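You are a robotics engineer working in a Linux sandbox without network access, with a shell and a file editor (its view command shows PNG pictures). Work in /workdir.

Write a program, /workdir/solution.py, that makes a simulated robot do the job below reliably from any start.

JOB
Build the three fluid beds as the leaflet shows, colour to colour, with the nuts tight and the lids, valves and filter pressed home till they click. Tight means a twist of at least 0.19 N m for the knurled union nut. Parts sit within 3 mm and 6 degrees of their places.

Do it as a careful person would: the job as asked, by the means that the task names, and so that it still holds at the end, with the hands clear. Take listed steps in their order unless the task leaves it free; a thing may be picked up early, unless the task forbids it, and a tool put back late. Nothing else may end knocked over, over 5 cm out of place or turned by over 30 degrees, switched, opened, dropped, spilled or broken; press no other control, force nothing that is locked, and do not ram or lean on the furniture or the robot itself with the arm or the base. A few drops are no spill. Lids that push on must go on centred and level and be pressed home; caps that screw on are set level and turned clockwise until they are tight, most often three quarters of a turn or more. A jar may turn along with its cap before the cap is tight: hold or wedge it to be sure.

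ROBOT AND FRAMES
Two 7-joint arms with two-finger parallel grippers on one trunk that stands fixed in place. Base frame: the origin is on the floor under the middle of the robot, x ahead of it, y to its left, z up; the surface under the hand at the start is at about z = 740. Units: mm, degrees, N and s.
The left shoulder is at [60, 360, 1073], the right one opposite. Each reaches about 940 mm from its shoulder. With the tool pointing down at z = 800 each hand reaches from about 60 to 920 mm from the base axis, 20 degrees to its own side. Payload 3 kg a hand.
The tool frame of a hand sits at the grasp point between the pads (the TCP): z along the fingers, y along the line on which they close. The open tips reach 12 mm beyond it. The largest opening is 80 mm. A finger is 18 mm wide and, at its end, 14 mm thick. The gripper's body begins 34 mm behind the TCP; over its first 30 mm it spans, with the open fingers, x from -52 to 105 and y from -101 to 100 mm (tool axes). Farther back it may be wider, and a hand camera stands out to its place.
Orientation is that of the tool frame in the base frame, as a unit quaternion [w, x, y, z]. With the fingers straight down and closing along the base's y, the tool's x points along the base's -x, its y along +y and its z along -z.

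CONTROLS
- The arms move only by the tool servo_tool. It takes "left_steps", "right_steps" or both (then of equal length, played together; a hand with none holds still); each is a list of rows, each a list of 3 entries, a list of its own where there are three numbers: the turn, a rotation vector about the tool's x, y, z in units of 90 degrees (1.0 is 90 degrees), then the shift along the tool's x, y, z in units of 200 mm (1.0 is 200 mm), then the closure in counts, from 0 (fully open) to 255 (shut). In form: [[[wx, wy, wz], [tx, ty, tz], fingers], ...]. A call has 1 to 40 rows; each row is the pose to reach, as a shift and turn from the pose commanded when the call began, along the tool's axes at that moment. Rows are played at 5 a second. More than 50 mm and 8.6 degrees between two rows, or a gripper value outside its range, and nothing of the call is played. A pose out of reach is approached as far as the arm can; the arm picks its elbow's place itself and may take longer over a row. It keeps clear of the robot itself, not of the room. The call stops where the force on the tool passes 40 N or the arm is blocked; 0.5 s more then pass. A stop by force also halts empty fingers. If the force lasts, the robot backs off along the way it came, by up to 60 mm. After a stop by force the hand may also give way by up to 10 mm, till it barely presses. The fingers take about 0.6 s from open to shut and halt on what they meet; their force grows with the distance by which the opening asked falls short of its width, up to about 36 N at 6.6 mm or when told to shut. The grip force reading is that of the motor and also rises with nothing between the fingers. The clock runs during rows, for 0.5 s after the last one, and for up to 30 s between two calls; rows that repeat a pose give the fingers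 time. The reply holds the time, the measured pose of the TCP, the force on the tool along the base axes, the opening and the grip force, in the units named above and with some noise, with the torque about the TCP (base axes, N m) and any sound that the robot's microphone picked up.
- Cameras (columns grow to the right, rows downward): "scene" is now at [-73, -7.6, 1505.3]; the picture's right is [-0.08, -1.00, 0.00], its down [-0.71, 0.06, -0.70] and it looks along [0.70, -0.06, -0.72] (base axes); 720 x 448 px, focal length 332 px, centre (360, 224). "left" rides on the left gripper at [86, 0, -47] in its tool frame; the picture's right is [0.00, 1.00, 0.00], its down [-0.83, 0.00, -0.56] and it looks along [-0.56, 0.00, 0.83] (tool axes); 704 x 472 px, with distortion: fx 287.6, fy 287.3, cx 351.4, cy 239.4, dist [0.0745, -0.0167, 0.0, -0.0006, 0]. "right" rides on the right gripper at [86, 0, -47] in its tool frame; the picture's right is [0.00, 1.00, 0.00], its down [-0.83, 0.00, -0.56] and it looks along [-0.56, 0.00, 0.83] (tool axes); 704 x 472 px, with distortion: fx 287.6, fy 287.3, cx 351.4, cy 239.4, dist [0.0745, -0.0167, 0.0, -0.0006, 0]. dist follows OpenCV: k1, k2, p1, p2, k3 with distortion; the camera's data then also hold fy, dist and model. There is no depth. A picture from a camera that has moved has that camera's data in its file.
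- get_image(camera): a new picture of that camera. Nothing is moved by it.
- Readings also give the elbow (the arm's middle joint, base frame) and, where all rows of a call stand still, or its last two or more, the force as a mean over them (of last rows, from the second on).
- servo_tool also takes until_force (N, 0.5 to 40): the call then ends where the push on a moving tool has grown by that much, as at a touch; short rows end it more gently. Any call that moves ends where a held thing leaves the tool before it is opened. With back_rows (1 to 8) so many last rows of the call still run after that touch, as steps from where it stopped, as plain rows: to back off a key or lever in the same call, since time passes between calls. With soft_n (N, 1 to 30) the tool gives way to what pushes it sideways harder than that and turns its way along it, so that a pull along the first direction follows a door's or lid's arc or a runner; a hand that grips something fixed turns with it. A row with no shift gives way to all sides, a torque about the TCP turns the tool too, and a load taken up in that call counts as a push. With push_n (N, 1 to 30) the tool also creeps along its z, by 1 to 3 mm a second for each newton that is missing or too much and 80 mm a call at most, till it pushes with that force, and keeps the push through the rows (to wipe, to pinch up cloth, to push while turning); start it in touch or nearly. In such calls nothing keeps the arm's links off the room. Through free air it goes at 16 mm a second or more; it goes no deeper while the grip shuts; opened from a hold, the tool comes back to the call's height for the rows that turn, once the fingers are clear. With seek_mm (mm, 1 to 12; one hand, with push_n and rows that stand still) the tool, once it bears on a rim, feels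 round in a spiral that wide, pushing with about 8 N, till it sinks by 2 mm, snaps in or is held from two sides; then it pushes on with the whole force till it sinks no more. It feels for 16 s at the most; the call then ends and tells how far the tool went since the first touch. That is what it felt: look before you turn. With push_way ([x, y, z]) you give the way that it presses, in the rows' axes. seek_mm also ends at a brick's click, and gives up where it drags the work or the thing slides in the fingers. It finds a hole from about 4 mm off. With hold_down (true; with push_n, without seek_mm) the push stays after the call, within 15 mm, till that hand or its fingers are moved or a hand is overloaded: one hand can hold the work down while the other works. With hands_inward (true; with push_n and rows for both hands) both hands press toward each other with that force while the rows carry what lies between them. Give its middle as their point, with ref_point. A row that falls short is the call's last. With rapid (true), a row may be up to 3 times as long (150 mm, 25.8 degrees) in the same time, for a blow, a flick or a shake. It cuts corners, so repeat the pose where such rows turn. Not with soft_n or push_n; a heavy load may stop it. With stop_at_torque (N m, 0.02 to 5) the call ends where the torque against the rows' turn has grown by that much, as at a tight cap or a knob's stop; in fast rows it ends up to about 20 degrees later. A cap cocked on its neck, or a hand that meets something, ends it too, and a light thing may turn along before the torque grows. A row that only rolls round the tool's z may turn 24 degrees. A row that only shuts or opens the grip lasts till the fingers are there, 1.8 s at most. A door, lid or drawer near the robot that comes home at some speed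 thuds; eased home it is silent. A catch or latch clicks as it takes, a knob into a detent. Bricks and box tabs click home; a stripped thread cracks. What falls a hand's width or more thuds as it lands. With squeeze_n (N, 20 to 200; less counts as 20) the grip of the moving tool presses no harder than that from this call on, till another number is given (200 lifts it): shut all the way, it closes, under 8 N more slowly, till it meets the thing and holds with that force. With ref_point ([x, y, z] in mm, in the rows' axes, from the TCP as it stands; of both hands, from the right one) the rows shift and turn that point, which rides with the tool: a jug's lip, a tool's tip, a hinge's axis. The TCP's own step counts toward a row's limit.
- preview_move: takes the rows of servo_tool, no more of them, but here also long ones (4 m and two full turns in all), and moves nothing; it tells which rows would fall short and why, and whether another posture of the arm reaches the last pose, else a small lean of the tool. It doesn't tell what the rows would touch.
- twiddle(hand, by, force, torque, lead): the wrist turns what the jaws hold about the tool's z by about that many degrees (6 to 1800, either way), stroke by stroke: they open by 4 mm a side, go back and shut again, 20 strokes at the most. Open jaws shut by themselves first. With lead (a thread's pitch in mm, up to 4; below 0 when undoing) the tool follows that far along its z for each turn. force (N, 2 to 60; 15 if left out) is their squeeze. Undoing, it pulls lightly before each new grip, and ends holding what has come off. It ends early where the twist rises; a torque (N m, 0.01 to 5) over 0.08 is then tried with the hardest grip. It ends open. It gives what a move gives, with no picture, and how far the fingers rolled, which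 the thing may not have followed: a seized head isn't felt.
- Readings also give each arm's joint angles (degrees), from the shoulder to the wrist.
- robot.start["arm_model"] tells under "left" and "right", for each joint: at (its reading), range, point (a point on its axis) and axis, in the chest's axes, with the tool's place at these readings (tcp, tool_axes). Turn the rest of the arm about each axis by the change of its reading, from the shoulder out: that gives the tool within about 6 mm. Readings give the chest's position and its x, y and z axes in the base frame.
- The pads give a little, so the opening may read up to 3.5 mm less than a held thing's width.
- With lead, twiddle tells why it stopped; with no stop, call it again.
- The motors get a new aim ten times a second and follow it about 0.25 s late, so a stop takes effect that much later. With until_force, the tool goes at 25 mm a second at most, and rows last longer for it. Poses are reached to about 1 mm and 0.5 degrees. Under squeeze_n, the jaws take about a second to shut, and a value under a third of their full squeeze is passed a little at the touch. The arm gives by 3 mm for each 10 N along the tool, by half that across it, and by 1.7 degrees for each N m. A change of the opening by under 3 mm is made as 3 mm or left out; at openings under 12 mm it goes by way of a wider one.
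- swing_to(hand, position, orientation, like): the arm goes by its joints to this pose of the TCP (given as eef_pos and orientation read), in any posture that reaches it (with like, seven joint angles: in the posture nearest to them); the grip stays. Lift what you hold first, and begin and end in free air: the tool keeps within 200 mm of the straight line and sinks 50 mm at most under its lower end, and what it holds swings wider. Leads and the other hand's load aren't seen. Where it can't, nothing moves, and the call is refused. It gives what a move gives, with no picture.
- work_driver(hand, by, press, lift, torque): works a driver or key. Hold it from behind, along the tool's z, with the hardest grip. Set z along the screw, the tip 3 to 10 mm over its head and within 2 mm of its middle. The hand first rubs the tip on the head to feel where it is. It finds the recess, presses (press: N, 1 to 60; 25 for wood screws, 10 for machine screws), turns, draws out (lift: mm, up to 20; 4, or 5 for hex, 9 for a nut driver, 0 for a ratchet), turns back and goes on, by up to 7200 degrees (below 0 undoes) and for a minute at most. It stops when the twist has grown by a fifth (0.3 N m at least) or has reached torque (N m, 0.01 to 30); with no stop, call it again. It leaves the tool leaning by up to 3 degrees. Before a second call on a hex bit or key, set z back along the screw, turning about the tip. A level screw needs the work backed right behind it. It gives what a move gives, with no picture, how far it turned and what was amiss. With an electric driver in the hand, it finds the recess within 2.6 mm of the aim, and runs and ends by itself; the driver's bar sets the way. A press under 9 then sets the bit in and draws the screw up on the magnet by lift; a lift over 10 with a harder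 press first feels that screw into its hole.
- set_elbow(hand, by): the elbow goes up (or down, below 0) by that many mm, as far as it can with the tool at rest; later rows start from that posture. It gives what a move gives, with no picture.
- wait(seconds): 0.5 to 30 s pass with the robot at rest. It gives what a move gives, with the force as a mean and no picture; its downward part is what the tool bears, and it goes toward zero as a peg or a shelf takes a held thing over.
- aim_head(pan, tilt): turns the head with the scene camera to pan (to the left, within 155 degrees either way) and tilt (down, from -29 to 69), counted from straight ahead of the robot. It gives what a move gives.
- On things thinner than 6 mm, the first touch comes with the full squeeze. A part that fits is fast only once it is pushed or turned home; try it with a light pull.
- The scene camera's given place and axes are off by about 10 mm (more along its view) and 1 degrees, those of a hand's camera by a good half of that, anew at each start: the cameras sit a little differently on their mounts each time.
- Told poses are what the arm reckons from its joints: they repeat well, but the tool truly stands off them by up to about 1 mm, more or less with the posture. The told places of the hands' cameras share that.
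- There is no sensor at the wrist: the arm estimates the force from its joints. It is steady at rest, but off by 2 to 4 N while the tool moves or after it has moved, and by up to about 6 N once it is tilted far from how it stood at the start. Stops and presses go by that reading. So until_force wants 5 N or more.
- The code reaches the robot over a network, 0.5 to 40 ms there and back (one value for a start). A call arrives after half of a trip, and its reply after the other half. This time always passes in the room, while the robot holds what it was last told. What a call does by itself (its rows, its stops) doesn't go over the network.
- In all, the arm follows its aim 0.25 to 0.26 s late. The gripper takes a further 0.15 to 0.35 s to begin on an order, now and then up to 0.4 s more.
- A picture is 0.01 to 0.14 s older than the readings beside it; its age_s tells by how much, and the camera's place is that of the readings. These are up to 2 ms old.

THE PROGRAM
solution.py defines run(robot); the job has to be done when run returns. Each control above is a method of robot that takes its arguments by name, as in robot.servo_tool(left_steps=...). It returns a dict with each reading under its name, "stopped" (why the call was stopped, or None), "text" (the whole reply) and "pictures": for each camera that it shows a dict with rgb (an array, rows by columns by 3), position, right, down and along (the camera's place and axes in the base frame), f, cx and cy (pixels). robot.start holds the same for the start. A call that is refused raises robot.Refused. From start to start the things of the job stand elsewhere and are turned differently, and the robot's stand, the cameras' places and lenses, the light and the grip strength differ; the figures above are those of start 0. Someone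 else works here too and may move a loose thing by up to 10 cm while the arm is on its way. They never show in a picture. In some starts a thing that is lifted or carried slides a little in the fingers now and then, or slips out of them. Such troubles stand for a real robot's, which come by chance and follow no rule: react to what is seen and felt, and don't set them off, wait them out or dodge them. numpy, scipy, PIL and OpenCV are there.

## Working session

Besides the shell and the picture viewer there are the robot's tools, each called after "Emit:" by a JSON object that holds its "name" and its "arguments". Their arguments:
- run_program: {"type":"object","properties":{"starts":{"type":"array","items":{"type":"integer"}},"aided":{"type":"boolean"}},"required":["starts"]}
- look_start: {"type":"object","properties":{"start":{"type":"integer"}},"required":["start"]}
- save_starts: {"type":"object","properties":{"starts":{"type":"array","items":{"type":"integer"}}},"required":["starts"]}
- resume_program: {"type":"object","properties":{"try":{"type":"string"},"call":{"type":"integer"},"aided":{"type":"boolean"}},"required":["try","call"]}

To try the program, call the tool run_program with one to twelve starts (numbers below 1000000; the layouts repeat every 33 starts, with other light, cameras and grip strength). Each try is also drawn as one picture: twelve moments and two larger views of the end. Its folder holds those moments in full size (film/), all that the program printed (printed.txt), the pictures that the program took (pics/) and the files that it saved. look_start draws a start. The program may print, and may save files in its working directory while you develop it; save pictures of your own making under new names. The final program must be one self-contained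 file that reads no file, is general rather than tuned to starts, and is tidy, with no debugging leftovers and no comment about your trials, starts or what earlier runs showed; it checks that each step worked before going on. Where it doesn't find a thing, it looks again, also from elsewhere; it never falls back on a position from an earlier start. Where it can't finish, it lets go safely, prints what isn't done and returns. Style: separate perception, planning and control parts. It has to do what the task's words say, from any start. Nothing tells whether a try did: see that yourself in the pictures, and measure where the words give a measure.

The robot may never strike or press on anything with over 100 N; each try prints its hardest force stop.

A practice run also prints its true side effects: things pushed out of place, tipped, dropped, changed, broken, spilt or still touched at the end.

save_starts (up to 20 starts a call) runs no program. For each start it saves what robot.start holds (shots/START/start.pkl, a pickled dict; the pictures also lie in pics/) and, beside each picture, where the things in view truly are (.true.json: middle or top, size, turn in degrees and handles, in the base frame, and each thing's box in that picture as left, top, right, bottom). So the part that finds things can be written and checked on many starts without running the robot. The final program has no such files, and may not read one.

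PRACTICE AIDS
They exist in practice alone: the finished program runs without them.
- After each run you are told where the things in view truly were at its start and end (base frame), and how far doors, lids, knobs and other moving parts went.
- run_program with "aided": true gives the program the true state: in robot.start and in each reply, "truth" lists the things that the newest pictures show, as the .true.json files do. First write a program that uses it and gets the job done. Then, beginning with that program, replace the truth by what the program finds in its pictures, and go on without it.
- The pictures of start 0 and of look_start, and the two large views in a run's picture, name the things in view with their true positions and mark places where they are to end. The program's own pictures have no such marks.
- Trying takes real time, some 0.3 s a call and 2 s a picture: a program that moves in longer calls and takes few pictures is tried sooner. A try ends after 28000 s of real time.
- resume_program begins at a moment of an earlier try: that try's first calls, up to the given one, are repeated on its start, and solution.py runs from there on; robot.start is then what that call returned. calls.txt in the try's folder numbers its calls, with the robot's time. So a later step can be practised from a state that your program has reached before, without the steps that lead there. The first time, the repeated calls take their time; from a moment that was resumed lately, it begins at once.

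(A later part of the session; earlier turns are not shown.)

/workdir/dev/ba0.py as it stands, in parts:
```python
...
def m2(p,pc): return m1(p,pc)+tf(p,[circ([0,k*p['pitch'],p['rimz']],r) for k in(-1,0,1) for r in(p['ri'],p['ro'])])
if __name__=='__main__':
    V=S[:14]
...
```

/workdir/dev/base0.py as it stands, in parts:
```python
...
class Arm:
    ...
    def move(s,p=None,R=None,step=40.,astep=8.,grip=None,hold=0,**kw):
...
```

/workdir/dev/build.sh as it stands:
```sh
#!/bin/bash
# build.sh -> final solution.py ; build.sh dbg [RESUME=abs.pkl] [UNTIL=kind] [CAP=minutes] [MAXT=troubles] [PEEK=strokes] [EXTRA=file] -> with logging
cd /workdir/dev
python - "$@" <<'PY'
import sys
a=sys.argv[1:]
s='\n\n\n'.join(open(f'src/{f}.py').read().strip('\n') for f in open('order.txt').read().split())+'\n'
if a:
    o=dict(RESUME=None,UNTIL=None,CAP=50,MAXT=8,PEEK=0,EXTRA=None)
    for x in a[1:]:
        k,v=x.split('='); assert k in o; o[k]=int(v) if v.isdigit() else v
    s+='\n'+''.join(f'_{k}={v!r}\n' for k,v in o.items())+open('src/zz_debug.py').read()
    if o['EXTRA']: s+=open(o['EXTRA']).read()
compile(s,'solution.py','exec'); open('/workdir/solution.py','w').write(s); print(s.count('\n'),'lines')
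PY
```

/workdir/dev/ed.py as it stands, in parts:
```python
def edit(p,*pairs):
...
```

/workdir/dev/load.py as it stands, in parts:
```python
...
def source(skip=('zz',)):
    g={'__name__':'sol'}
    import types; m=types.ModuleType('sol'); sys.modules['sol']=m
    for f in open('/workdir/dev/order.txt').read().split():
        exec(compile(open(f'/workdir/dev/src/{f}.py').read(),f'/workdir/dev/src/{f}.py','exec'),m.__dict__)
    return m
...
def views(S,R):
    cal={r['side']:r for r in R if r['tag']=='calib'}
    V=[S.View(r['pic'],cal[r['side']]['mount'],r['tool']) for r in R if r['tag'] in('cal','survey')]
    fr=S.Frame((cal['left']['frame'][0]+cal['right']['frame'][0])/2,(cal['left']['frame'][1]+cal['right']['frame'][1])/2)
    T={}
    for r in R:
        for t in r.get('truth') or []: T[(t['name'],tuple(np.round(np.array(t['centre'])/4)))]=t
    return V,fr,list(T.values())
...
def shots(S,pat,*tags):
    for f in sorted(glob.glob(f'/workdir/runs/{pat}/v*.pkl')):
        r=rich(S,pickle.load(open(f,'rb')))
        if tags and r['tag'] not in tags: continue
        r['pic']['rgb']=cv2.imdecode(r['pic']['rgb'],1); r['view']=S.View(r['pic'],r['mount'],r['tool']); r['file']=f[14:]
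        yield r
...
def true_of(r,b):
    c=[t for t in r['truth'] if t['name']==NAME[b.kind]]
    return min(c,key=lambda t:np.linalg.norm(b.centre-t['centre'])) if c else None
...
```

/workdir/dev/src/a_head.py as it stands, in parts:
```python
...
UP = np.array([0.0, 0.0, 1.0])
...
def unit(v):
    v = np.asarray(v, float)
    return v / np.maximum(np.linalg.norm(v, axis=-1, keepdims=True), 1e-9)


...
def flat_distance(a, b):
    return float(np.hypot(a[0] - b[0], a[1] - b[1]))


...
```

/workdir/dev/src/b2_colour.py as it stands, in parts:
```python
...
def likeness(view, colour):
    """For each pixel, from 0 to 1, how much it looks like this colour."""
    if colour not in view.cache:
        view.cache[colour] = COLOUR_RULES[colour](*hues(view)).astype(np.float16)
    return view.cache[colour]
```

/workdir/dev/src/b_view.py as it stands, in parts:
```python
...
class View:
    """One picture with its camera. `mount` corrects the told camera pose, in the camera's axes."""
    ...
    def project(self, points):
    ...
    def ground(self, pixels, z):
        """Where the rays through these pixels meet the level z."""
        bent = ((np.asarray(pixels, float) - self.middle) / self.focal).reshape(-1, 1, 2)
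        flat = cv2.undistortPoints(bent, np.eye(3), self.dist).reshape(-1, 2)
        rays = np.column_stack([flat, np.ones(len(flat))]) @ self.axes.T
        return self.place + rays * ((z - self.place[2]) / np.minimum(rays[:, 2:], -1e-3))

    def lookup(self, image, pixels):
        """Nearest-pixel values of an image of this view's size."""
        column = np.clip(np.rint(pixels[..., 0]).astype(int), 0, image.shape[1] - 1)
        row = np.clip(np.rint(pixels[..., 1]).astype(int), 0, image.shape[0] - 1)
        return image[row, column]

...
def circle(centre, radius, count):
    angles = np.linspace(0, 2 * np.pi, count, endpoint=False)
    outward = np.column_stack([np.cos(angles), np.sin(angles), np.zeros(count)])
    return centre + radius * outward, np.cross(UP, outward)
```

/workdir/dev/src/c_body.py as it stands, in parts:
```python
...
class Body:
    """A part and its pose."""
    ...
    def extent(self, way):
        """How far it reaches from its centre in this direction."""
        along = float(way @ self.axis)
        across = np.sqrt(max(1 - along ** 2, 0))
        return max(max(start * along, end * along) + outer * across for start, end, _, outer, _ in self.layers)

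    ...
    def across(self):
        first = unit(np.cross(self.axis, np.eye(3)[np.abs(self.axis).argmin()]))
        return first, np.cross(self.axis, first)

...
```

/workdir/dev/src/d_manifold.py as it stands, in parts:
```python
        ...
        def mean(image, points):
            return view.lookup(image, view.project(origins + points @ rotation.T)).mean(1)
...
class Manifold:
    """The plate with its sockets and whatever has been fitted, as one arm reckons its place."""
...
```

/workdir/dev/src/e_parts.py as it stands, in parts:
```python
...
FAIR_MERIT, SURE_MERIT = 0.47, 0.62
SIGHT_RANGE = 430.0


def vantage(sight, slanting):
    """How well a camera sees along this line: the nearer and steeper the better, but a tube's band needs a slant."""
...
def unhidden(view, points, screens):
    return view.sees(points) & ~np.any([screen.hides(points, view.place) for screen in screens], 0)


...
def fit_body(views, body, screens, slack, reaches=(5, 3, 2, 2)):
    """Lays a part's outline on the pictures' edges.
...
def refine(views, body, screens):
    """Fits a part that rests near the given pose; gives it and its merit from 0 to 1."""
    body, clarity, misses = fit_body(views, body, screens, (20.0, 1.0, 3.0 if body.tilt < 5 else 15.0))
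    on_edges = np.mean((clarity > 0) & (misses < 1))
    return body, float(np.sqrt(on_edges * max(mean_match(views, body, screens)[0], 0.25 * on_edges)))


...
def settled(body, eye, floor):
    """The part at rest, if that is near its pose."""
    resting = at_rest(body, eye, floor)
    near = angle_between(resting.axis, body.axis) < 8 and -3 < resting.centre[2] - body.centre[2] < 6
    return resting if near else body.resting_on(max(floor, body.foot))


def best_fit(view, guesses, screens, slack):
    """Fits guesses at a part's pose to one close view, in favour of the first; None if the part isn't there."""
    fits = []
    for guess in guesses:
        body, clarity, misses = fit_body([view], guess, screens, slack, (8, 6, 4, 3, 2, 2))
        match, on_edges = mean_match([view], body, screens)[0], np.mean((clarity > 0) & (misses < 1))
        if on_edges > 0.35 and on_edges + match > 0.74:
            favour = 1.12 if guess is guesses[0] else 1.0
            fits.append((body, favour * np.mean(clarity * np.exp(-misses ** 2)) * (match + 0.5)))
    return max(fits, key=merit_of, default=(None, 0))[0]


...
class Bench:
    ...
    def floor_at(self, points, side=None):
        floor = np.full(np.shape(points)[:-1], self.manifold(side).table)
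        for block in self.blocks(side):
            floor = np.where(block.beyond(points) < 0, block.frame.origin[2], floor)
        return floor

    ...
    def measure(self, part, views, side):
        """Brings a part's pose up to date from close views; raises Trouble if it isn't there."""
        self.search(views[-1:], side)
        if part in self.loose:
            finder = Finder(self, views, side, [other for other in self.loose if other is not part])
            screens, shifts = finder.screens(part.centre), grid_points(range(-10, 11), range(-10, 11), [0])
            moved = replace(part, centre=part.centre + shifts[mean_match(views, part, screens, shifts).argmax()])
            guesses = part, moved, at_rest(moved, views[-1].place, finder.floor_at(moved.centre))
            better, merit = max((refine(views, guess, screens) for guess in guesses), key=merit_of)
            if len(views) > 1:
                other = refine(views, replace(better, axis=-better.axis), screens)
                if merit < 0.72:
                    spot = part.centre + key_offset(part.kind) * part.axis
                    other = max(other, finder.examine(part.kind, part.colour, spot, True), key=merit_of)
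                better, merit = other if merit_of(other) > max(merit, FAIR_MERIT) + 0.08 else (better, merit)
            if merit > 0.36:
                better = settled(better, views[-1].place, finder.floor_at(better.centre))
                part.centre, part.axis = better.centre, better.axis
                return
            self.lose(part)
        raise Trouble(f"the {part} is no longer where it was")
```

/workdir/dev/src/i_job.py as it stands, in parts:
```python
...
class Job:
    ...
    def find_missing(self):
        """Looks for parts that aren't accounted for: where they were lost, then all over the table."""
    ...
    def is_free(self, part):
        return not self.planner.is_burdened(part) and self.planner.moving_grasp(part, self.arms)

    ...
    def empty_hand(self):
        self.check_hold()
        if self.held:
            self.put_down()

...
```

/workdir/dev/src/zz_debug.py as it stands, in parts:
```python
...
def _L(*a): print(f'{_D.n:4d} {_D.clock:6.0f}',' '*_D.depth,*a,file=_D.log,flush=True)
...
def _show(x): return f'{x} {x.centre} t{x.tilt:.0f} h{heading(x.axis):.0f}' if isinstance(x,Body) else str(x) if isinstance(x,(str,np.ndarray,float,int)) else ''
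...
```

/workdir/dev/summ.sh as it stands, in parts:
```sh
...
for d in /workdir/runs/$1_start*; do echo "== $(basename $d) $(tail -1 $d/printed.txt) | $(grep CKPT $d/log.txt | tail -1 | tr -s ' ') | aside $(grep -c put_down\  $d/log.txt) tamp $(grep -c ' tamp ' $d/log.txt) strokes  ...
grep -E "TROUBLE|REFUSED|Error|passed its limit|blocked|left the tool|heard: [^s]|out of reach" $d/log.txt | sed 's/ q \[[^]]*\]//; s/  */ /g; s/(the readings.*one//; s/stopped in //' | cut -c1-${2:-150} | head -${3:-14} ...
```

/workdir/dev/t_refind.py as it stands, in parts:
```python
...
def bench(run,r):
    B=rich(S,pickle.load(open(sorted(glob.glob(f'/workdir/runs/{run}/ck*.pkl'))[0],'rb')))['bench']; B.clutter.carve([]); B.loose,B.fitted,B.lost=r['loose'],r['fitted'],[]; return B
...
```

```bash
cd /workdir; cat dev/src/b2_colour.py | sed -n 1,52p; cat > dev/t_hollow.py <<'E'
from load import *
import json,os
from PIL import Image
S=source()
def feat(view,lid,screens):
    sight=S.unit(view.place-lid.centre); face=lid.axis*np.sign(lid.axis@sight); u,v=lid.across()
    out=S.circle(np.zeros(3),1.0,48)[0][:,:2]@np.array([u,v])
    radii=np.array([21.5,21,19,18,17,15,12,8,4])
    pts=lid.centre+7.5*face+radii[:,None,None]*out
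    ok=S.unhidden(view,pts,screens).all(0)
    if ok.sum()<12: return None
    img=cv2.GaussianBlur(view.rgb.astype(np.float32).sum(-1),(0,0),0.6)+10
    px=view.project(pts).astype(np.float32)
    L=np.log(cv2.remap(img,px[...,0],px[...,1],cv2.INTER_LINEAR))[:,ok]
    inner=L[2:]
    return np.r_[abs(lid.axis@sight),np.linalg.norm(view.place-lid.centre),np.median(L[:2].mean(0)-inner.min(0)),np.median(L[:2].mean(0)-inner[:3].mean(0)),np.std(inner)]
if __name__=='__main__':
    F=[]
    for run in sys.argv[1:]:
        for r in shots(S,run,'take'):
            p=r['subject']
            if p.kind!='lid': continue
            sc=[S.Manifold(r['frame'],r['fitted'])]+[b for b in r['loose'] if 5<S.flat_distance(b.centre,p.centre)<110]
            b,m=S.refine([r['view']],p,sc); f=feat(r['view'],b,sc)
            if m>0.5 and f is not None:
                F.append(f)
                if f[2]>0.12 or p.tilt>20: print(r['file'],p.colour,round(p.tilt),round(m,2),f)
    F=np.array(F); print(len(F)); print(np.percentile(F,[0,50,90,99,100],axis=0))
    for n in (1140,1143,1255,1258,1373,1376):
        d=json.load(open(f'/workdir/runs/040_start135/pics/{n}_left.json')); d['rgb']=np.array(Image.open(f'/workdir/runs/040_start135/pics/{n}_left.png').convert('RGB'))
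        v=S.View(d); g=S.likeness(v,'green')>0.5; g[330:]=0
        k,lab,st,c=cv2.connectedComponentsWithStats(g.astype(np.uint8)); i=1+st[1:,4].argmax()
        b=S.Body('lid',v.ground([c[i]],748)[0],S.UP.copy(),'green')
        for ax in(1,-1):
            bb=S.replace(b,axis=ax*S.UP); bb=S.fit_body([v],bb,[],(20,1,3),(8,6,4,3))[0]; bb,m=S.refine([v],bb,[]); print(n,ax,round(m,2),feat(v,bb,[]))
E
cd dev; python t_hollow.py '03[3-9]_*' '027_start1' '027_start10' 2>&1 | tail -45
```

```text
# ======================================================================================
# Perception: colours
# ======================================================================================

def ramp(x, zero, one):
    return np.clip((x - zero) / np.float32(one - zero), 0, 1)


def hues(view):
    """Redness, blueness and lightness against the table's wood, which cancels cast and exposure."""
    if "hues" not in view.cache:
        logs = np.log(cv2.GaussianBlur(view.rgb.astype(np.float32), (0, 0), 0.8) + 6)
        maps = np.stack([logs[..., 0] - logs[..., 1], logs[..., 2] - logs[..., 1], logs.max(2)])
        samples = maps[:, ::6, ::6].reshape(3, -1)
        wood = np.array([0.24, -0.41, 4.8])
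        for radius in (0.2, 0.12, 0.1):
            near = (np.hypot(*(samples[:2] - wood[:2, None])) < radius) & (samples[2] > wood[2] - 0.8)
            if near.sum() > 50:
                wood = np.median(samples[:, near], 1)
        view.cache["hues"] = (maps - wood[:, None, None]).astype(np.float16)
    return view.cache["hues"].astype(np.float32)


def _neutral(red, blue):
    return ramp(blue - red, 0.17, 0.3) * ramp(np.hypot(red + 0.2, blue - 0.35), 0.42, 0.28)


COLOUR_RULES = {
    "wood": lambda r, b, l: ramp(np.hypot(1.6 * r, b + 0.02), 0.26, 0.16) * ramp(l, -1.3, -0.9),
    "cream": lambda r, b, l: ramp(b - r, 0.13, 0.24) * ramp(np.hypot(r + 0.16, b - 0.27), 0.36, 0.24)
    * ramp(l, -0.5, -0.25),
    "white": lambda r, b, l: ramp(b - r, 0.1, 0.22) * ramp(np.hypot(r + 0.16, b - 0.27), 0.4, 0.28)
    * ramp(l, -0.75, -0.45),
    "grey": lambda r, b, l: _neutral(r, b) * ramp(l, 0.0, -0.2) * ramp(l, -1.45, -1.1),
    "black": lambda r, b, l: ramp(b - r, 0.05, 0.2) * ramp(np.hypot(r + 0.2, b - 0.35), 0.55, 0.4)
    * ramp(l, -0.7, -1.0),
    "purple": lambda r, b, l: ramp(b, 0.55, 0.75) * ramp(r, -0.2, -0.05) * ramp(r, 0.6, 0.45),
    "green": lambda r, b, l: ramp(r, -0.35, -0.5) * ramp(b, 0.05, -0.15),
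    "orange": lambda r, b, l: ramp(r, 0.3, 0.42) * ramp(r, 0.95, 0.8) * ramp(b, -0.15, -0.3),
    "red": lambda r, b, l: ramp(r, 0.4, 0.6) * ramp(b, -0.18, -0.03) * ramp(b, 0.7, 0.55),
    "blue": lambda r, b, l: ramp(b, 0.58, 0.75) * ramp(r, -0.25, -0.38),
    "brass": lambda r, b, l: ramp(b + r, -0.12, -0.25) * ramp(np.abs(r), 0.25, 0.15),
}


def likeness(view, colour):
    """For each pixel, from 0 to 1, how much it looks like this colour."""
    if colour not in view.cache:
        view.cache[colour] = COLOUR_RULES[colour](*hues(view)).astype(np.float16)
    return view.cache[colour]


027_start1/v0764.pkl green 1 0.95 [  0.83 199.88   0.85   0.58   0.42]
027_start1/v0767.pkl green 0 0.94 [  0.69 137.64   0.74   0.35   0.42]
027_start1/v0784.pkl green 177 0.94 [  1.   199.21   0.72   0.67   0.43]
027_start1/v0787.pkl green 171 0.89 [  0.99 162.02   0.85   0.8    0.46]
165
[[  0.53 108.44  -0.04  -0.06   0.01]
 [  0.98 176.46   0.01  -0.     0.04]
 [  1.   201.66   0.05   0.01   0.08]
 [  1.   249.37   0.78   0.61   0.42]
 [  1.   295.26   0.85   0.8    0.46]]
1140 1 0.73 [  1.   191.61   0.51   0.43   0.48]
1140 -1 0.78 [  0.98 189.19   0.57   0.51   0.51]
1143 1 0.95 [  0.77 130.66   1.13   0.67   0.53]
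1143 -1 0.88 [  0.77 130.47   1.14   0.66   0.53]
1255 1 0.67 [  1.   191.88   0.5    0.46   0.46]
1255 -1 0.78 [  0.99 188.6    0.66   0.57   0.51]
1258 1 0.96 [  0.77 130.2    1.17   0.65   0.53]
1258 -1 0.87 [  0.77 130.25   1.18   0.66   0.53]
1373 1 0.7 [  1.   191.32   0.46   0.41   0.45]
1373 -1 0.9 [  1.   186.19   0.71   0.66   0.54]
1376 1 0.73 [  0.69 131.76   0.36   0.27   0.48]
1376 -1 0.88 [  0.77 130.21   0.99   0.57   0.48]
```

```bash
cd /workdir/dev; cat ed.py; python - <<'E'
from ed import edit
edit('e_parts.py',
('''def best_fit(view, guesses, screens, slack):''',
'''def hollowness(view, lid, screens):
    """How much darker than its rim the side of a lid is that faces the camera; None if the view doesn't show it."""
    facing = lid.axis @ unit(view.place - lid.centre)
    outward = circle(np.zeros(3), 1.0, 48)[0][:, :2] @ np.array(lid.across())
    spokes = np.multiply.outer([21.5, 21, 19, 18, 17, 15, 12, 8, 4], outward)
    points = lid.centre + np.sign(facing) * lid.extent(lid.axis) * lid.axis + spokes
    shown = unhidden(view, points, screens).all(0)
    if abs(facing) < 0.45 or shown.sum() < 16:
        return None
    light = np.log(view.lookup(cv2.GaussianBlur(view.rgb, (0, 0), 0.7), view.project(points[:, shown])).sum(-1) + 10)
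    return float(np.median(light[:2].mean(0) - light[2:].min(0)))


def oriented_lid(views, lid, screens):
    """The lid turned the way that its shading tells; its outline is much the same from both sides."""
    top_side = sum(np.sign(lid.axis @ (view.place - lid.centre)) * (HOLLOW_SHADE - min(shade, 2 * HOLLOW_SHADE))
                   for view in views if (shade := hollowness(view, lid, screens)) is not None)
    return replace(lid, axis=-lid.axis) if top_side < 0 else lid


def best_fit(view, guesses, screens, slack):'''),
('''SIGHT_RANGE = 430.0
''','''SIGHT_RANGE = 430.0
# A lid's open side is darker than its rim by more than this, as the logarithm of their ratio.
HOLLOW_SHADE = 0.2
'''),
('''                other = refine(views, replace(better, axis=-better.axis), screens)
''','''                other = refine(views, replace(better, axis=-better.axis), screens) if part.kind != "lid" else (None, 0)
'''),
('''                better = settled(better, views[-1].place, finder.floor_at(better.centre))
''','''                if part.kind == "lid":
                    better = oriented_lid(views, better, screens)
                better = settled(better, views[-1].place, finder.floor_at(better.centre))
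'''))
E
cat > t_hollow.py <<'E'
from load import *
S=source(); res={}
for run in sys.argv[1:]:
    for r in shots(S,run,'take'):
        p=r['subject']
        if p.kind!='lid': continue
        sc=[S.Manifold(r['frame'],r['fitted'])]+[b for b in r['loose'] if 5<S.flat_distance(b.centre,p.centre)<110]
        b,m=S.refine([r['view']],p,sc); h=S.hollowness(r['view'],b,sc); t=true_of(r,p) if r['truth'] else None
        if m>0.36: res.setdefault((p.colour,t and round(t['tilt']/90)),[]).append((h,r['file']))
for k,v in sorted(res.items(),key=str):
    h=sorted(x for x in v if x[0] is not None); print(k,len(v),'none',len(v)-len(h),[(round(a,2),f) for a,f in h[:1]+h[-3:]])
E
python t_hollow.py '03[3-9]_*' '027_start1' '027_start10'
cat > x_flip.py <<'E'

_survey0=Job.survey
def _spoil(j):
    global resting_elevations
    _survey0(j); keep=resting_elevations
    for part in [p for p in j.bench.loose if p.kind=='lid']+[p for p in j.bench.loose if p.kind=='nut'][:2]:
        if part not in j.bench.loose: continue
        kind=part.kind
        resting_elevations=lambda p:keep(p) if p.kind!=kind else [0.0] if p.tilt<45 else [-90.0]
        try:
            _L('SPOIL',_show(part)); j.move(part) if j.is_free(part) else _L('not free')
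            if part not in j.bench.loose and j.is_free(j.bench.loose[-1]):
                j.move(j.bench.loose[-1]); j.bench.loose[-1].axis=UP.copy(); _L('SPOILT',_show(j.bench.loose[-1]))
        except Trouble as e:
            resting_elevations=keep
            with suppress(Trouble): j.empty_hand(); j.find_missing()
    resting_elevations=keep
Job.survey=_spoil
E
./build.sh dbg CAP=150 MAXT=40 EXTRA=x_flip.py
```

```text
def edit(p,*pairs):
    s=open('/workdir/dev/src/'+p).read()
    for a,b in pairs:
        if isinstance(a,tuple):
            i=s.index(a[0]); j=s.index(a[1],i) if a[1] else len(s); s=s[:i]+b+s[j:]
        else:
            assert s.count(a)==1,(p,a,s.count(a)); s=s.replace(a,b)
    open('/workdir/dev/src/'+p,'w').write(s)
('green', 0) 18 none 0 [(-0.01, '027_start1/v0746.pkl'), (0.04, '027_start1/v0729.pkl'), (0.05, '033_start2/v1179.pkl'), (0.05, '033_start19/v1042.pkl')]
('green', 2) 2 none 0 [(0.74, '027_start1/v0767.pkl'), (0.74, '027_start1/v0767.pkl'), (0.86, '027_start1/v0764.pkl')]
('green', None) 40 none 0 [(-0.01, '037_start30/v1115.pkl'), (0.09, '036_start23/v1077.pkl'), (0.72, '027_start1/v0784.pkl'), (0.86, '027_start1/v0787.pkl')]
('orange', 0) 8 none 0 [(0.0, '033_start15/v1160.pkl'), (0.02, '033_start19/v1070.pkl'), (0.03, '033_start15/v1163.pkl'), (0.03, '033_start2/v1221.pkl')]
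('orange', None) 41 none 0 [(0.0, '037_start26/v1123.pkl'), (0.06, '037_start28/v1159.pkl'), (0.09, '036_start25/v1286.pkl'), (0.1, '036_start25/v1283.pkl')]
('purple', 0) 12 none 0 [(-0.03, '033_start39/v0985.pkl'), (0.01, '033_start19/v1013.pkl'), (0.02, '033_start39/v0988.pkl'), (0.05, '033_start19/v1016.pkl')]
('purple', None) 44 none 0 [(-0.03, '037_start28/v0202.pkl'), (0.05, '037_start27/v1023.pkl'), (0.06, '039_start110/v1167.pkl'), (0.07, '036_start23/v1044.pkl')]
2663 lines
```

Emit:
{"name": "run_program", "arguments": {"starts": [135,22,7], "aided": true}}

```text
start 135: the program ran to its end; ended at 2766 s after 1575 calls; force stops 2, the hardest at 67 N; side effects: none; picture: runs/041_start135/film.png
truly, at the start (base frame, mm): porous disc middle [501.0, 86.0, 745.0], turned -43.0 degrees; sealing ring middle [816.0, 162.0, 744.0], turned -78.0 degrees; powder tube middle [643.0, -273.0, 771.0], turned -3.0 degrees; porous disc middle [673.0, 226.0, 745.0], turned -167.0 degrees; sealing ring middle [704.0, 124.0, 744.0], turned 79.0 degrees; powder tube middle [389.0, -112.0, 771.0], turned -161.0 degrees; porous disc middle [623.0, 332.0, 745.0], turned -62.0 degrees; sealing ring middle [519.0, -51.0, 744.0], turned 0.0 degrees; powder tube middle [508.0, -161.0, 771.0], turned 42.0 degrees; knurled union nut middle [691.0, -445.0, 749.0], turned 134.0 degrees; dust lid middle [592.0, 197.0, 747.0], turned 139.0 degrees; needle valve middle [680.0, 27.0, 748.0], turned -48.0 degrees; knurled union nut middle [535.0, -247.0, 749.0], turned 177.0 degrees; dust lid middle [753.0, 51.0, 747.0], turned -34.0 degrees; needle valve middle [869.0, -337.0, 748.0], turned -145.0 degrees; knurled union nut middle [769.0, -341.0,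 749.0], turned 157.0 degrees
truly, at the end (base frame, mm): sealing ring middle [626.0, 80.0, 785.0], turned 40.0 degrees; powder tube middle [700.0, 59.0, 766.0], turned 108.0 degrees; powder tube middle [627.0, -15.0, 820.0], turned 139.0 degrees; porous disc middle [627.0, 80.0, 776.0], turned 23.0 degrees; powder tube middle [627.0, -110.0, 820.0], turned -2.0 degrees; knurled union nut middle [627.0, -110.0, 801.0], turned 164.0 degrees; dust lid middle [407.0, 123.0, 748.0], turned 129.0 degrees; needle valve middle [566.0, 242.0, 748.0], turned -115.0 degrees; knurled union nut middle [627.0, -15.0, 801.0], turned 32.0 degrees; dust lid middle [402.0, -225.0, 748.0], turned 177.0 degrees; needle valve middle [869.0, -337.0, 748.0], turned -145.0 degrees; knurled union nut middle [685.0, 59.0, 769.0], turned 88.0 degrees; dust lid middle [385.0, 25.0, 748.0], turned 81.0 degrees; needle valve middle [702.0, -40.0, 748.0], turned 103.0 degrees; air filter middle [597.0, -411.0, 753.0], turned -10.0 degrees
Trying again: the orange tube is no longer where it was.
Trying again: the nut doesn't sit right.
Trying again: the nut can't be taken as planned.
Trying again: the right arm was stopped: stopped in row 6 (right hand): the force on the tool passed its limit at 67 N (the readings are from after the stop); the commanded pose is now the measured one.
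Trying again: a move was refused: row 2 steps farther than a row can; nothing moved.
Trying again: the nut is not in its seat.
Trying again: the fingers met something beside the purple tube.
Trying again: the right arm was stopped: stopped in row 1 (right hand): the held thing left the tool; the commanded pose is now the measured one.
Trying again: the fingers met something beside the purple tube.
Trying again: the fingers met something beside the purple tube.
Trying again: the fingers met something beside the purple tube.
Trying again: the fingers met something beside the purple tube.
Trying again: the purple tube is no longer where it was.
Trying again: the purple tube is no longer where it was.
Stopped: the purple tube is no longer where it was. Not done: fit purple tube (1), fit nut (1), fit purple lid (1), fit green lid (1), fit orange lid (1), fit valve (3), fit filter (1), tighten nut (2).
real 2771 cpu 676

start 22: the program ran to its end; ended at 5236 s after 3129 calls; force stops 0; side effects: fb nut0 is still touched; picture: runs/041_start22/film.png
truly, at the start (base frame, mm): porous disc middle [628.0, 396.0, 745.0], turned 163.0 degrees; sealing ring middle [710.0, 367.0, 744.0], turned -2.0 degrees; powder tube middle [684.0, -290.0, 771.0], turned 59.0 degrees; porous disc middle [569.0, 116.0, 745.0], turned -168.0 degrees; sealing ring middle [655.0, 293.0, 744.0], turned -21.0 degrees; powder tube middle [521.0, -421.0, 771.0], turned -133.0 degrees; porous disc middle [907.0, 329.0, 745.0], turned -158.0 degrees; sealing ring middle [406.0, 238.0, 744.0], turned -102.0 degrees; powder tube middle [599.0, -238.0, 771.0], turned -166.0 degrees; knurled union nut middle [421.0, -302.0, 749.0], turned 17.0 degrees; dust lid middle [760.0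, 144.0, 747.0], turned 137.0 degrees; needle valve middle [923.0, 264.0, 748.0], turned 8.0 degrees; knurled union nut middle [880.0, -388.0, 749.0], turned 47.0 degrees; dust lid middle [767.0, 269.0, 747.0], turned -104.0 degrees; needle valve middle [661.0, 195.0, 748.0], turned 158.0 degrees; knurled union nut middle [518.0, -138.0, 749.0], turned -150.0 degrees
truly, at the end (base frame, mm): powder tube middle [678.0, 130.0, 820.0], turned 56.0 degrees; powder tube middle [677.0, 35.0, 820.0], turned -178.0 degrees; powder tube middle [678.0, -60.0, 820.0], turned 165.0 degrees; knurled union nut middle [677.0, 129.0, 804.0], turned 46.0 degrees; dust lid middle [760.0, 144.0, 747.0], turned 137.0 degrees; needle valve middle [923.0, 264.0, 748.0], turned 8.0 degrees; knurled union nut middle [677.0, -60.0, 801.0], turned 32.0 degrees; dust lid middle [514.0, 158.0, 748.0], turned -4.0 degrees; needle valve middle [661.0, 195.0, 748.0], turned 158.0 degrees; knurled union nut middle [677.0, 35.0, 801.0], turned -52.0 degrees; dust lid middle [479.0, -29.0, 748.0], turned -149.0 degrees; needle valve middle [870.0, -185.0, 748.0], turned 91.0 degrees; air filter middle [526.0, -231.0, 753.0], turned 42.0 degrees; valve holder middle [810.0, -53.0, 749.0], turned -90.0 degrees; fluid bed leaflet middle [1014.0, 15.0, 873.0], turned -90.0 degrees
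Trying again: there is no free way for the left hand.
Trying again: the nut doesn't sit right.
Trying again: the nut is no longer where it was.
Trying again: the nut can't be taken as planned.
Trying again: a nut is not yet down and tight.
Trying again: a nut is not yet down and tight.
Trying again: a nut is not yet down and tight.
Trying again: a nut is not yet down and tight.
Trying again: a nut is not yet down and tight.
Trying again: a nut is not yet down and tight.
1947, in jaws
    self._play([(*pose, min(opening, 80.0)) for pose in [here] + (list(then) or [here])])
    ~~~~~~~~~~^^^^^^^^^^^^^^^^^^^^^^^^^^^^^^^^^^^^^^^^^^^^^^^^^^^^^^^^^^^^^^^^^^^^^^^^^^^
  File "solution.py", line 1871, in _play
    reply = self.robot.servo_tool(**{self.side + "_steps": steps}, **options)
  File "solution.py", line 2538, in f
    if _tm.time()-_D.t0>_CAP*60: raise SystemError('time cap')
                                 ^^^^^^^^^^^^^^^^^^^^^^^^^^^^^
SystemError: time cap

real 9000 cpu 430

start 7: the program ran to its end; ended at 2485 s after 1400 calls; force stops 2, the hardest at 40 N; side effects: none; picture: runs/041_start7/film.png
truly, at the start (base frame, mm): porous disc middle [692.0, 398.0, 745.0], turned 123.0 degrees; sealing ring middle [565.0, 339.0, 744.0], turned 69.0 degrees; powder tube middle [783.0, -365.0, 771.0], turned -88.0 degrees; porous disc middle [433.0, 237.0, 745.0], turned 135.0 degrees; sealing ring middle [676.0, 185.0, 744.0], turned -81.0 degrees; powder tube middle [469.0, -421.0, 771.0], turned -5.0 degrees; porous disc middle [504.0, 156.0, 745.0], turned 104.0 degrees; sealing ring middle [874.0, 238.0, 744.0], turned 142.0 degrees; powder tube middle [410.0, -127.0, 771.0], turned 179.0 degrees; knurled union nut middle [466.0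, -239.0, 749.0], turned -112.0 degrees; dust lid middle [742.0, 269.0, 747.0], turned -95.0 degrees; needle valve middle [588.0, 148.0, 748.0], turned 14.0 degrees; knurled union nut middle [677.0, -444.0, 749.0], turned 81.0 degrees; dust lid middle [881.0, 316.0, 747.0], turned 110.0 degrees; needle valve middle [763.0, -268.0, 748.0], turned 104.0 degrees; knurled union nut middle [655.0, -227.0, 749.0], turned -145.0 degrees
truly, at the end (base frame, mm): sealing ring middle [627.0, 79.0, 785.0], turned 87.0 degrees; powder tube middle [734.0, 27.0, 771.0], turned 73.0 degrees; porous disc middle [626.0, 80.0, 776.0], turned -178.0 degrees; powder tube middle [627.0, -15.0, 820.0], turned -20.0 degrees; porous disc middle [627.0, -15.0, 776.0], turned 150.0 degrees; sealing ring middle [627.0, -15.0, 785.0], turned -125.0 degrees; powder tube middle [627.0, -110.0, 820.0], turned 120.0 degrees; knurled union nut middle [734.0, 27.0, 749.0], turned -150.0 degrees; dust lid middle [432.0, 91.0, 748.0], turned -25.0 degrees; needle valve middle [588.0, 148.0, 748.0], turned 14.0 degrees; knurled union nut middle [627.0, -110.0, 801.0], turned 111.0 degrees; dust lid middle [421.0, 157.0, 748.0], turned 100.0 degrees; needle valve middle [763.0, -268.0, 748.0], turned 104.0 degrees; knurled union nut middle [627.0, -15.0, 801.0], turned 93.0 degrees; dust lid middle [380.0, 24.0, 748.0], turned -38.0 degrees; needle valve middle [348.0, 82.0, 748.0], turned -81.0 degrees
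Trying again: a nut is not yet down and tight.
Trying again: the nut is not in its seat.
Trying again: the fingers met something beside the purple tube.
Trying again: the fingers met something beside the purple tube.
Trying again: the fingers met something beside the purple tube.
Trying again: the fingers met something beside the purple tube.
Trying again: the purple tube is no longer where it was.
Trying again: no hand can get at the purple tube.
Trying again: no hand can get at the purple tube.
Trying again: no hand can get at the purple tube.
Trying again: no hand can get at the purple tube.
Stopped: no hand can get at the purple tube. Not done: fit purple tube (1), fit nut (1), fit purple lid (1), fit green lid (1), fit orange lid (1), fit valve (3), fit filter (1), tighten nut (2).
real 2294 cpu 651
```

```bash
cd /workdir; for s in 135 22 7; do echo == $s; grep -E "SPOIL|TROUBLE|(take|->|seen|inhand) +nut|REFUSED" runs/041_start$s/log.txt | sed 's/  */ /g; s/\[ /[/g; s/ \]/]/g' | cut -c1-135 | awk '$1<=720' | head -62; done
```

```text
== 135
 68 81 SPOIL purple lid [590.2 196.1 747.1] t1 h30
 101 163 SPOILT purple lid [406.6 124.8 747.8] t0 h0
 101 163 SPOIL green lid [752.7 49.8 746.1] t0 h118
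 125 214 TROUBLE the green lid is no longer where it was
 125 214 SPOIL orange lid [807.3 395.8 746.9] t0 h71
 166 294 SPOILT orange lid [385.4 24.8 747.8] t0 h0
 166 294 SPOIL nut [534.1 -247.5 749.8] t1 h-132
 166 294 take nut [534.1 -247.5 749.8] t1 h-132 
 175 310 -> nut [534. -247.4 749.5] t0 h0 true [535.0, -247.0, 749.0] tilt 0 err [-1. -0.4 0.5]
 178 314 -> nut [534.1 -247.6 749.5] t0 h0 true [535.0, -247.0, 749.0] tilt 0 err [-0.9 -0.6 0.5]
 187 334 take nut [486.3 -294.6 769.5] t90 h-30 
 193 346 -> nut [487.3 -291.4 769.5] t90 h-30 true [488.0, -291.0, 770.0] tilt 90 err [-0.7 -0.4 -0.5]
 196 351 -> nut [487.8 -291.3 769.5] t90 h-30 true [488.0, -291.0, 770.0] tilt 90 err [-0.2 -0.3 -0.5]
 205 370 SPOILT nut [486. -295. 749.5] t0 h0
 205 370 SPOIL nut [767.8 -342. 749.] t2 h-149
 205 370 take nut [767.8 -342. 749.] t2 h-149 
 209 380 -> nut [767.8 -341.6 749.5] t0 h0 
 212 383 -> nut [767.7 -341.7 749.5] t0 h0 
 221 409 take nut [345.7 -315.6 769.5] t90 h-30 
 232 432 -> nut [345. -315.2 769.7] t90 h-30 
 236 440 -> nut [345.1 -315.1 769.7] t90 h-30 
 246 469 SPOILT nut [466.7 204.1 749.7] t0 h0
 445 824 TROUBLE the orange tube is no longer where it was
 473 883 take nut [466.7 204.1 749.7] t0 h0 
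 483 897 -> nut [465.3 204.2 749.7] t0 h0 
 486 900 -> nut [465.5 204.1 749.7] t0 h0 
 496 921 inhand nut [0.1 -0. 15.4] -> [0.3 -0.5 15.2] swing 0.1 tilt 0.5 
 507 938 seen nut [626.1 79.7 804.2] t4 h179 rise 3.3 
 523 960 seen nut [626.1 79.7 804.3] t4 h169 rise 3.4 
 542 988 seen nut [626.1 79.6 804.2] t4 h174 rise 3.3 
 559 1011 seen nut [626.1 79.6 804.1] t4 h-179 rise 3.2 
 578 1036 seen nut [626.1 79.7 804.3] t5 h166 rise 3.4 
 589 1054 TROUBLE the nut doesn't sit right
 589 1054 take nut [626.1 79.7 804.3] t5 h166 
 592 1058 -> nut [626.8 79. 803.9] t5 h163 
 595 1062 -> nut [626.6 79. 803.9] t5 h129 
 605 1080 inhand nut [0.3 0. 14.5] -> [0.1 -0.2 14.6] swing 0.8 tilt 0.7 
 614 1094 seen nut [626.1 79.6 802.] t1 h-157 rise 1.1 
 614 1094 take nut [486. -295. 749.5] t0 h0 
 623 1106 -> nut [487.1 -291.8 749.5] t0 h0 
 626 1109 -> nut [487.2 -291.8 749.5] t180 h-180 
 626 1109 TROUBLE the nut can't be taken as planned
 626 1109 take nut [487.2 -291.8 749.5] t180 h-180 
 629 1118 -> nut [487. -291.7 749.5] t180 h-180 
 632 1121 -> nut [487.1 -291.9 749.5] t180 h-180 
 644 1152 take nut [425.9 -115.5 769.5] t90 h-30 
 647 1157 -> nut [430. -106.8 769.5] t90 h-30 true [431.0, -106.0, 770.0] tilt 90 err [-1. -0.8 -0.5]
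 650 1160 -> nut [430.1 -106.9 769.5] t90 h-31 true [431.0, -106.0, 770.0] tilt 90 err [-0.9 -0.9 -0.5]
 659 1178 take nut [425.9 -115.6 749.6] t0 h54 
 662 1184 -> nut [427.2 -113.4 749.5] t0 h0 true [428.0, -113.0, 749.0] tilt 0 err [-0.8 -0.4 0.5]
 665 1187 -> nut [427.2 -113.3 749.5] t0 h0 true [428.0, -113.0, 749.0] tilt 0 err [-0.8 -0.3 0.5]
 672 1198 inhand nut [-0.1 0. 15.1] -> [-0.1 -0.2 15.] swing 0.1 tilt 0.2 true [627.0, -16.0, 883.0] tilt 0 err [-0.6 -0.5 -0.3]
 679 1210 seen nut [626.3 -15.8 800.9] t2 h23 rise 0.2 true [627.0, -15.0, 801.0] tilt 0 err [-0.7 -0.8 -0.1]
 679 1210 take nut [690.4 -445.8 749.] t1 h172 
 681 1214 -> nut [690.6 -445.6 749.5] t0 h0 true [691.0, -445.0, 749.0] tilt 0 err [-0.4 -0.6 0.5]
 684 1217 -> nut [690.7 -445.6 749.5] t0 h0 true [691.0, -445.0, 749.0] tilt 0 err [-0.3 -0.6 0.5]
 692 1231 inhand nut [0.3 -0. 14.5] -> [0.4 -0.4 14.7] swing 0.2 tilt 0.2 true [627.0, -111.0, 883.0] tilt 0 err [-0.6 -0.6 -0.2]
 699 1242 seen nut [626. -110.8 800.6] t1 h25 rise -0.1 true [627.0, -110.0, 801.0] tilt 0 err [-1. -0.8 -0.4]
 709 1262 TROUBLE the right arm was stopped: stopped in row 6 (right hand): the force on the tool passed its limit at 67 N (the reading
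== 22
 68 83 SPOIL purple lid [759.9 144.2 747.] t0 h-27
 68 83 SPOIL green lid [768. 269. 746.5] t0 h39
 90 140 TROUBLE the green lid is no longer where it was
 90 140 SPOIL orange lid [551.9 -24.8 747.6] t6 h-145
 119 195 TROUBLE the orange lid is no longer where it was
 119 195 SPOIL nut [518.1 -136.9 749.8] t1 h-171
 119 195 take nut [518.1 -136.9 749.8] t1 h-171 
 129 212 -> nut [517.8 -136.4 750.] t0 h0 true [518.0, -138.0, 749.0] tilt 0 err [-0.2 1.6 1.]
 132 215 -> nut [517.8 -136.6 750.] t0 h0 true [518.0, -138.0, 749.0] tilt 0 err [-0.2 1.4 1.]
 139 232 take nut [476.5 -124.3 770.] t90 h-30 
 145 242 -> nut [470.5 -132. 770.] t90 h-30 true [471.0, -133.0, 770.0] tilt 90 err [-0.5 1. -0.]
 148 250 -> nut [470.6 -132.3 770.] t90 h-30 true [471.0, -133.0, 770.0] tilt 90 err [-0.4 0.7 -0.]
 155 271 SPOILT nut [476.6 -145.1 750.1] t0 h0
 155 271 SPOIL nut [419.9 -301.1 749.6] t0 h-137
 155 271 take nut [419.9 -301.1 749.6] t0 h-137 
 158 275 -> nut [420.5 -301.2 750.] t0 h0 true [421.0, -302.0, 749.0] tilt 0 err [-0.5 0.8 1.]
 161 278 -> nut [420.2 -301. 750.] t0 h0 true [421.0, -302.0, 749.0] tilt 0 err [-0.8 1. 1.]
 170 298 take nut [396.2 -84.4 770.] t90 h0 
 179 316 -> nut [396.4 -84.7 769.2] t90 h-0 true [396.0, -85.0, 770.0] tilt 90 err [0.4 0.3 -0.8]
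 182 328 -> nut [396.1 -84.4 769.2] t90 h-0 true [396.0, -85.0, 770.0] tilt 90 err [0.1 0.6 -0.8]
 191 352 SPOILT nut [416.7 116.5 749.3] t0 h0
 231 446 TROUBLE there is no free way for the left hand
 427 782 take nut [416.7 116.5 749.3] t0 h0 
 436 795 -> nut [416.7 117.6 749.2] t0 h0 true [416.0, 117.0, 749.0] tilt 180 err [0.7 0.6 0.2]
 439 798 -> nut [416.7 116.8 749.2] t0 h0 true [416.0, 117.0, 749.0] tilt 180 err [0.7 -0.2 0.2]
 448 818 inhand nut [0.1 0. 14.2] -> [-0. 0.4 13.8] swing 0.0 tilt 0.1 true [677.0, 131.0, 884.0] tilt 180 err [-0.2 -0.3 -0.3]
 461 837 seen nut [677.3 130.3 803.8] t5 h-177 rise 3.3 true [677.0, 130.0, 804.0] tilt 180 err [0.3 0.3 -0.2]
 476 861 seen nut [677.3 130.2 803.9] t4 h-170 rise 3.5 true [677.0, 130.0, 804.0] tilt 180 err [0.3 0.2 -0.1]
 495 886 seen nut [677.3 130.3 803.9] t5 h-178 rise 3.4 true [677.0, 130.0, 804.0] tilt 180 err [0.3 0.3 -0.1]
 514 913 seen nut [677.3 130.2 803.8] t4 h-179 rise 3.3 true [677.0, 130.0, 804.0] tilt 180 err [0.3 0.2 -0.2]
 530 938 seen nut [677.2 130.3 803.3] t4 h-176 rise 2.9 true [676.0, 130.0, 804.0] tilt 180 err [1.2 0.3 -0.7]
 542 955 TROUBLE the nut doesn't sit right
 542 955 take nut [677.2 130.3 803.3] t4 h-176 
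 545 960 -> nut [676.8 131.3 803.3] t4 h177 true [676.0, 131.0, 804.0] tilt 180 err [0.8 0.3 -0.7]
 548 964 TROUBLE the nut is no longer where it was
 555 976 seen nut [677.3 130.3 802.8] t3 h168 rise 2.4 true [676.0, 131.0, 804.0] tilt 180 err [1.3 -0.7 -1.2]
 555 976 take nut [476.6 -145.1 750.1] t0 h0 
 564 990 -> nut [475.3 -144.7 750.] t0 h0 true [476.0, -146.0, 749.0] tilt 180 err [-0.7 1.3 1.]
 567 993 -> nut [475.4 -144.7 750.] t180 h-180 true [476.0, -146.0, 749.0] tilt 180 err [-0.6 1.3 1.]
 567 993 TROUBLE the nut can't be taken as planned
 567 993 take nut [475.4 -144.7 750.] t180 h-180 
 570 1003 -> nut [475.5 -144.7 750.] t180 h-180 true [476.0, -146.0, 749.0] tilt 180 err [-0.5 1.3 1.]
 573 1007 -> nut [475.3 -144.6 750.] t180 h-180 true [476.0, -146.0, 749.0] tilt 180 err [-0.7 1.4 1.]
 582 1030 take nut [477.8 -144.2 770.] t90 h-30 
 585 1036 -> nut [484.7 -131.5 770.] t90 h-29 true [485.0, -133.0, 770.0] tilt 90 err [-0.3 1.5 -0.]
 588 1040 -> nut [484.7 -131.5 770.] t90 h-29 true [485.0, -133.0, 770.0] tilt 90 err [-0.3 1.5 -0.]
 597 1058 take nut [477.7 -144. 750.1] t0 h58 
 600 1063 -> nut [477.7 -143.8 750.] t0 h0 true [478.0, -145.0, 749.0] tilt 0 err [-0.3 1.2 1.]
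 603 1066 -> nut [477.6 -143.8 750.] t0 h0 true [478.0, -145.0, 749.0] tilt 0 err [-0.4 1.2 1.]
 611 1079 inhand nut [-0.2 -0. 14.6] -> [-0.2 0.9 14.8] swing 0.2 tilt 0.4 true [677.0, 35.0, 884.0] tilt 0 err [-0.7 1.4 -0.1]
 618 1090 seen nut [676.2 36.1 801.4] t2 h39 rise 0.2 true [677.0, 35.0, 801.0] tilt 0 err [-0.8 1.1 0.4]
 618 1090 take nut [879.4 -387. 749.9] t1 h-164 
 620 1100 -> nut [879.3 -387.4 750.] t0 h0 true [880.0, -388.0, 749.0] tilt 0 err [-0.7 0.6 1.]
 623 1109 -> nut [879.2 -387.3 750.] t0 h0 true [880.0, -388.0, 749.0] tilt 0 err [-0.8 0.7 1.]
 631 1129 take nut [478. -144.3 750.1] t0 h-38 
 634 1133 -> nut [477.6 -143.5 750.] t0 h0 true [478.0, -145.0, 749.0] tilt 0 err [-0.4 1.5 1.]
 637 1136 -> nut [477.4 -143.8 750.] t0 h0 true [478.0, -145.0, 749.0] tilt 0 err [-0.6 1.2 1.]
 645 1150 inhand nut [0.5 -0. 14.3] -> [0.6 0.5 14.4] swing 0.1 tilt 0.3 true [677.0, -60.0, 883.0] tilt 0 err [-0.2 1.3 0.8]
 654 1163 seen nut [676.5 -58.9 801.2] t2 h30 rise -0.0 true [677.0, -60.0, 801.0] tilt 0 err [-0.5 1.1 0.2]
== 7
 68 82 SPOIL purple lid [741.5 268.1 746.8] t0 h-10
 93 144 TROUBLE the purple lid is no longer where it was
 93 144 SPOIL green lid [880.7 316.4 746.6] t0 h-94
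 123 206 TROUBLE the green lid is no longer where it was
 123 206 SPOIL orange lid [758.4 146.6 746.6] t1 h-16
 150 262 TROUBLE the orange lid is no longer where it was
 150 262 SPOIL nut [466.2 -239.2 749.8] t2 h-58
 150 262 take nut [466.2 -239.2 749.8] t2 h-58 
 159 277 -> nut [466.2 -239. 749.6] t0 h0 true [466.0, -239.0, 749.0] tilt 0 err [0.2 0. 0.6]
 162 281 -> nut [466.1 -239. 749.6] t0 h0 true [466.0, -239.0, 749.0] tilt 0 err [0.1 0. 0.6]
 174 304 take nut [448.6 -234.9 769.6] t90 h-0 
 184 324 -> nut [448.6 -237.4 769.1] t90 h1 true [449.0, -237.0, 770.0] tilt 90 err [-0.4 -0.4 -0.9]
 188 333 -> nut [450.3 -237.9 769.1] t90 h1 true [449.0, -237.0, 770.0] tilt 90 err [1.3 -0.9 -0.9]
 198 359 SPOILT nut [527.5 245. 749.3] t0 h0
 198 359 SPOIL nut [655.4 -227.3 749.4] t1 h-118
 198 359 take nut [655.4 -227.3 749.4] t1 h-118 
 208 376 -> nut [655.9 -227.7 749.6] t0 h0 true [655.0, -227.0, 749.0] tilt 0 err [0.9 -0.7 0.6]
 211 380 -> nut [655.8 -227.5 749.6] t0 h0 true [655.0, -227.0, 749.0] tilt 0 err [0.8 -0.5 0.6]
 222 404 take nut [449.2 -236.5 769.7] t90 h-0 
 233 425 TROUBLE the nut is no longer where it was
 480 883 take nut [527.5 245. 749.3] t0 h0 
 490 897 -> nut [527.6 244.2 749.1] t0 h0 true [528.0, 245.0, 749.0] tilt 180 err [-0.4 -0.8 0.1]
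 493 900 -> nut [528. 244. 749.1] t0 h0 true [528.0, 245.0, 749.0] tilt 180 err [0. -1. 0.1]
 501 919 inhand nut [-0.2 0. 14.4] -> [-0.3 -0.3 13.8] swing 0.3 tilt 0.5 true [627.0, 81.0, 882.0] tilt 180 err [0.5 -0.7 -0.1]
 514 937 seen nut [626.7 79.7 802.9] t3 h165 rise 2.6 true [626.0, 80.0, 804.0] tilt 179 err [0.7 -0.3 -1.1]
 514 937 take nut [488.9 -242.1 749.3] t179 h28 
 523 952 -> nut [489.6 -242. 749.6] t180 h-180 true [489.0, -242.0, 749.0] tilt 180 err [0.6 -0. 0.6]
 526 955 -> nut [489.3 -242. 749.6] t180 h-180 true [489.0, -242.0, 749.0] tilt 180 err [0.3 0. 0.6]
 534 980 take nut [427.1 -134.4 769.7] t90 h-30 
 537 985 -> nut [427.9 -133.3 769.6] t90 h-30 true [427.0, -133.0, 770.0] tilt 90 err [0.9 -0.3 -0.4]
 540 989 -> nut [428.1 -133.3 769.6] t90 h-30 true [427.0, -133.0, 770.0] tilt 90 err [1.1 -0.3 -0.4]
 549 1007 take nut [427. -134.9 749.9] t0 h-27 
 552 1012 -> nut [424.9 -133.2 749.6] t0 h0 true [424.0, -133.0, 749.0] tilt 0 err [0.9 -0.2 0.6]
 555 1016 -> nut [424.9 -132.9 749.6] t0 h0 true [424.0, -133.0, 749.0] tilt 0 err [0.9 0.1 0.6]
 562 1027 inhand nut [0.3 0. 14.4] -> [-0.1 -0.2 14.2] swing 0.2 tilt 0.5 true [628.0, -15.0, 884.0] tilt 0 err [0.2 -0.6 0.1]
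 571 1041 seen nut [627.9 -15.5 801.] t2 h25 rise 0.1 true [627.0, -15.0, 801.0] tilt 0 err [0.9 -0.5 -0.]
 571 1041 take nut [677.5 -444.3 749.7] t1 h-136 
 573 1045 -> nut [677.6 -444.4 749.6] t0 h0 true [677.0, -444.0, 749.0] tilt 0 err [0.6 -0.4 0.6]
 576 1049 -> nut [677.8 -444.3 749.6] t0 h0 true [677.0, -444.0, 749.0] tilt 0 err [0.8 -0.3 0.6]
 583 1061 inhand nut [0.1 -0. 14.8] -> [0.5 -0.4 14.9] swing 0.3 tilt 0.3 true [627.0, -111.0, 883.0] tilt 0 err [1. 0. 0.4]
 592 1075 seen nut [628. -110.5 800.6] t2 h45 rise -0.2 true [627.0, -110.0, 801.0] tilt 0 err [1. -0.5 -0.4]
```

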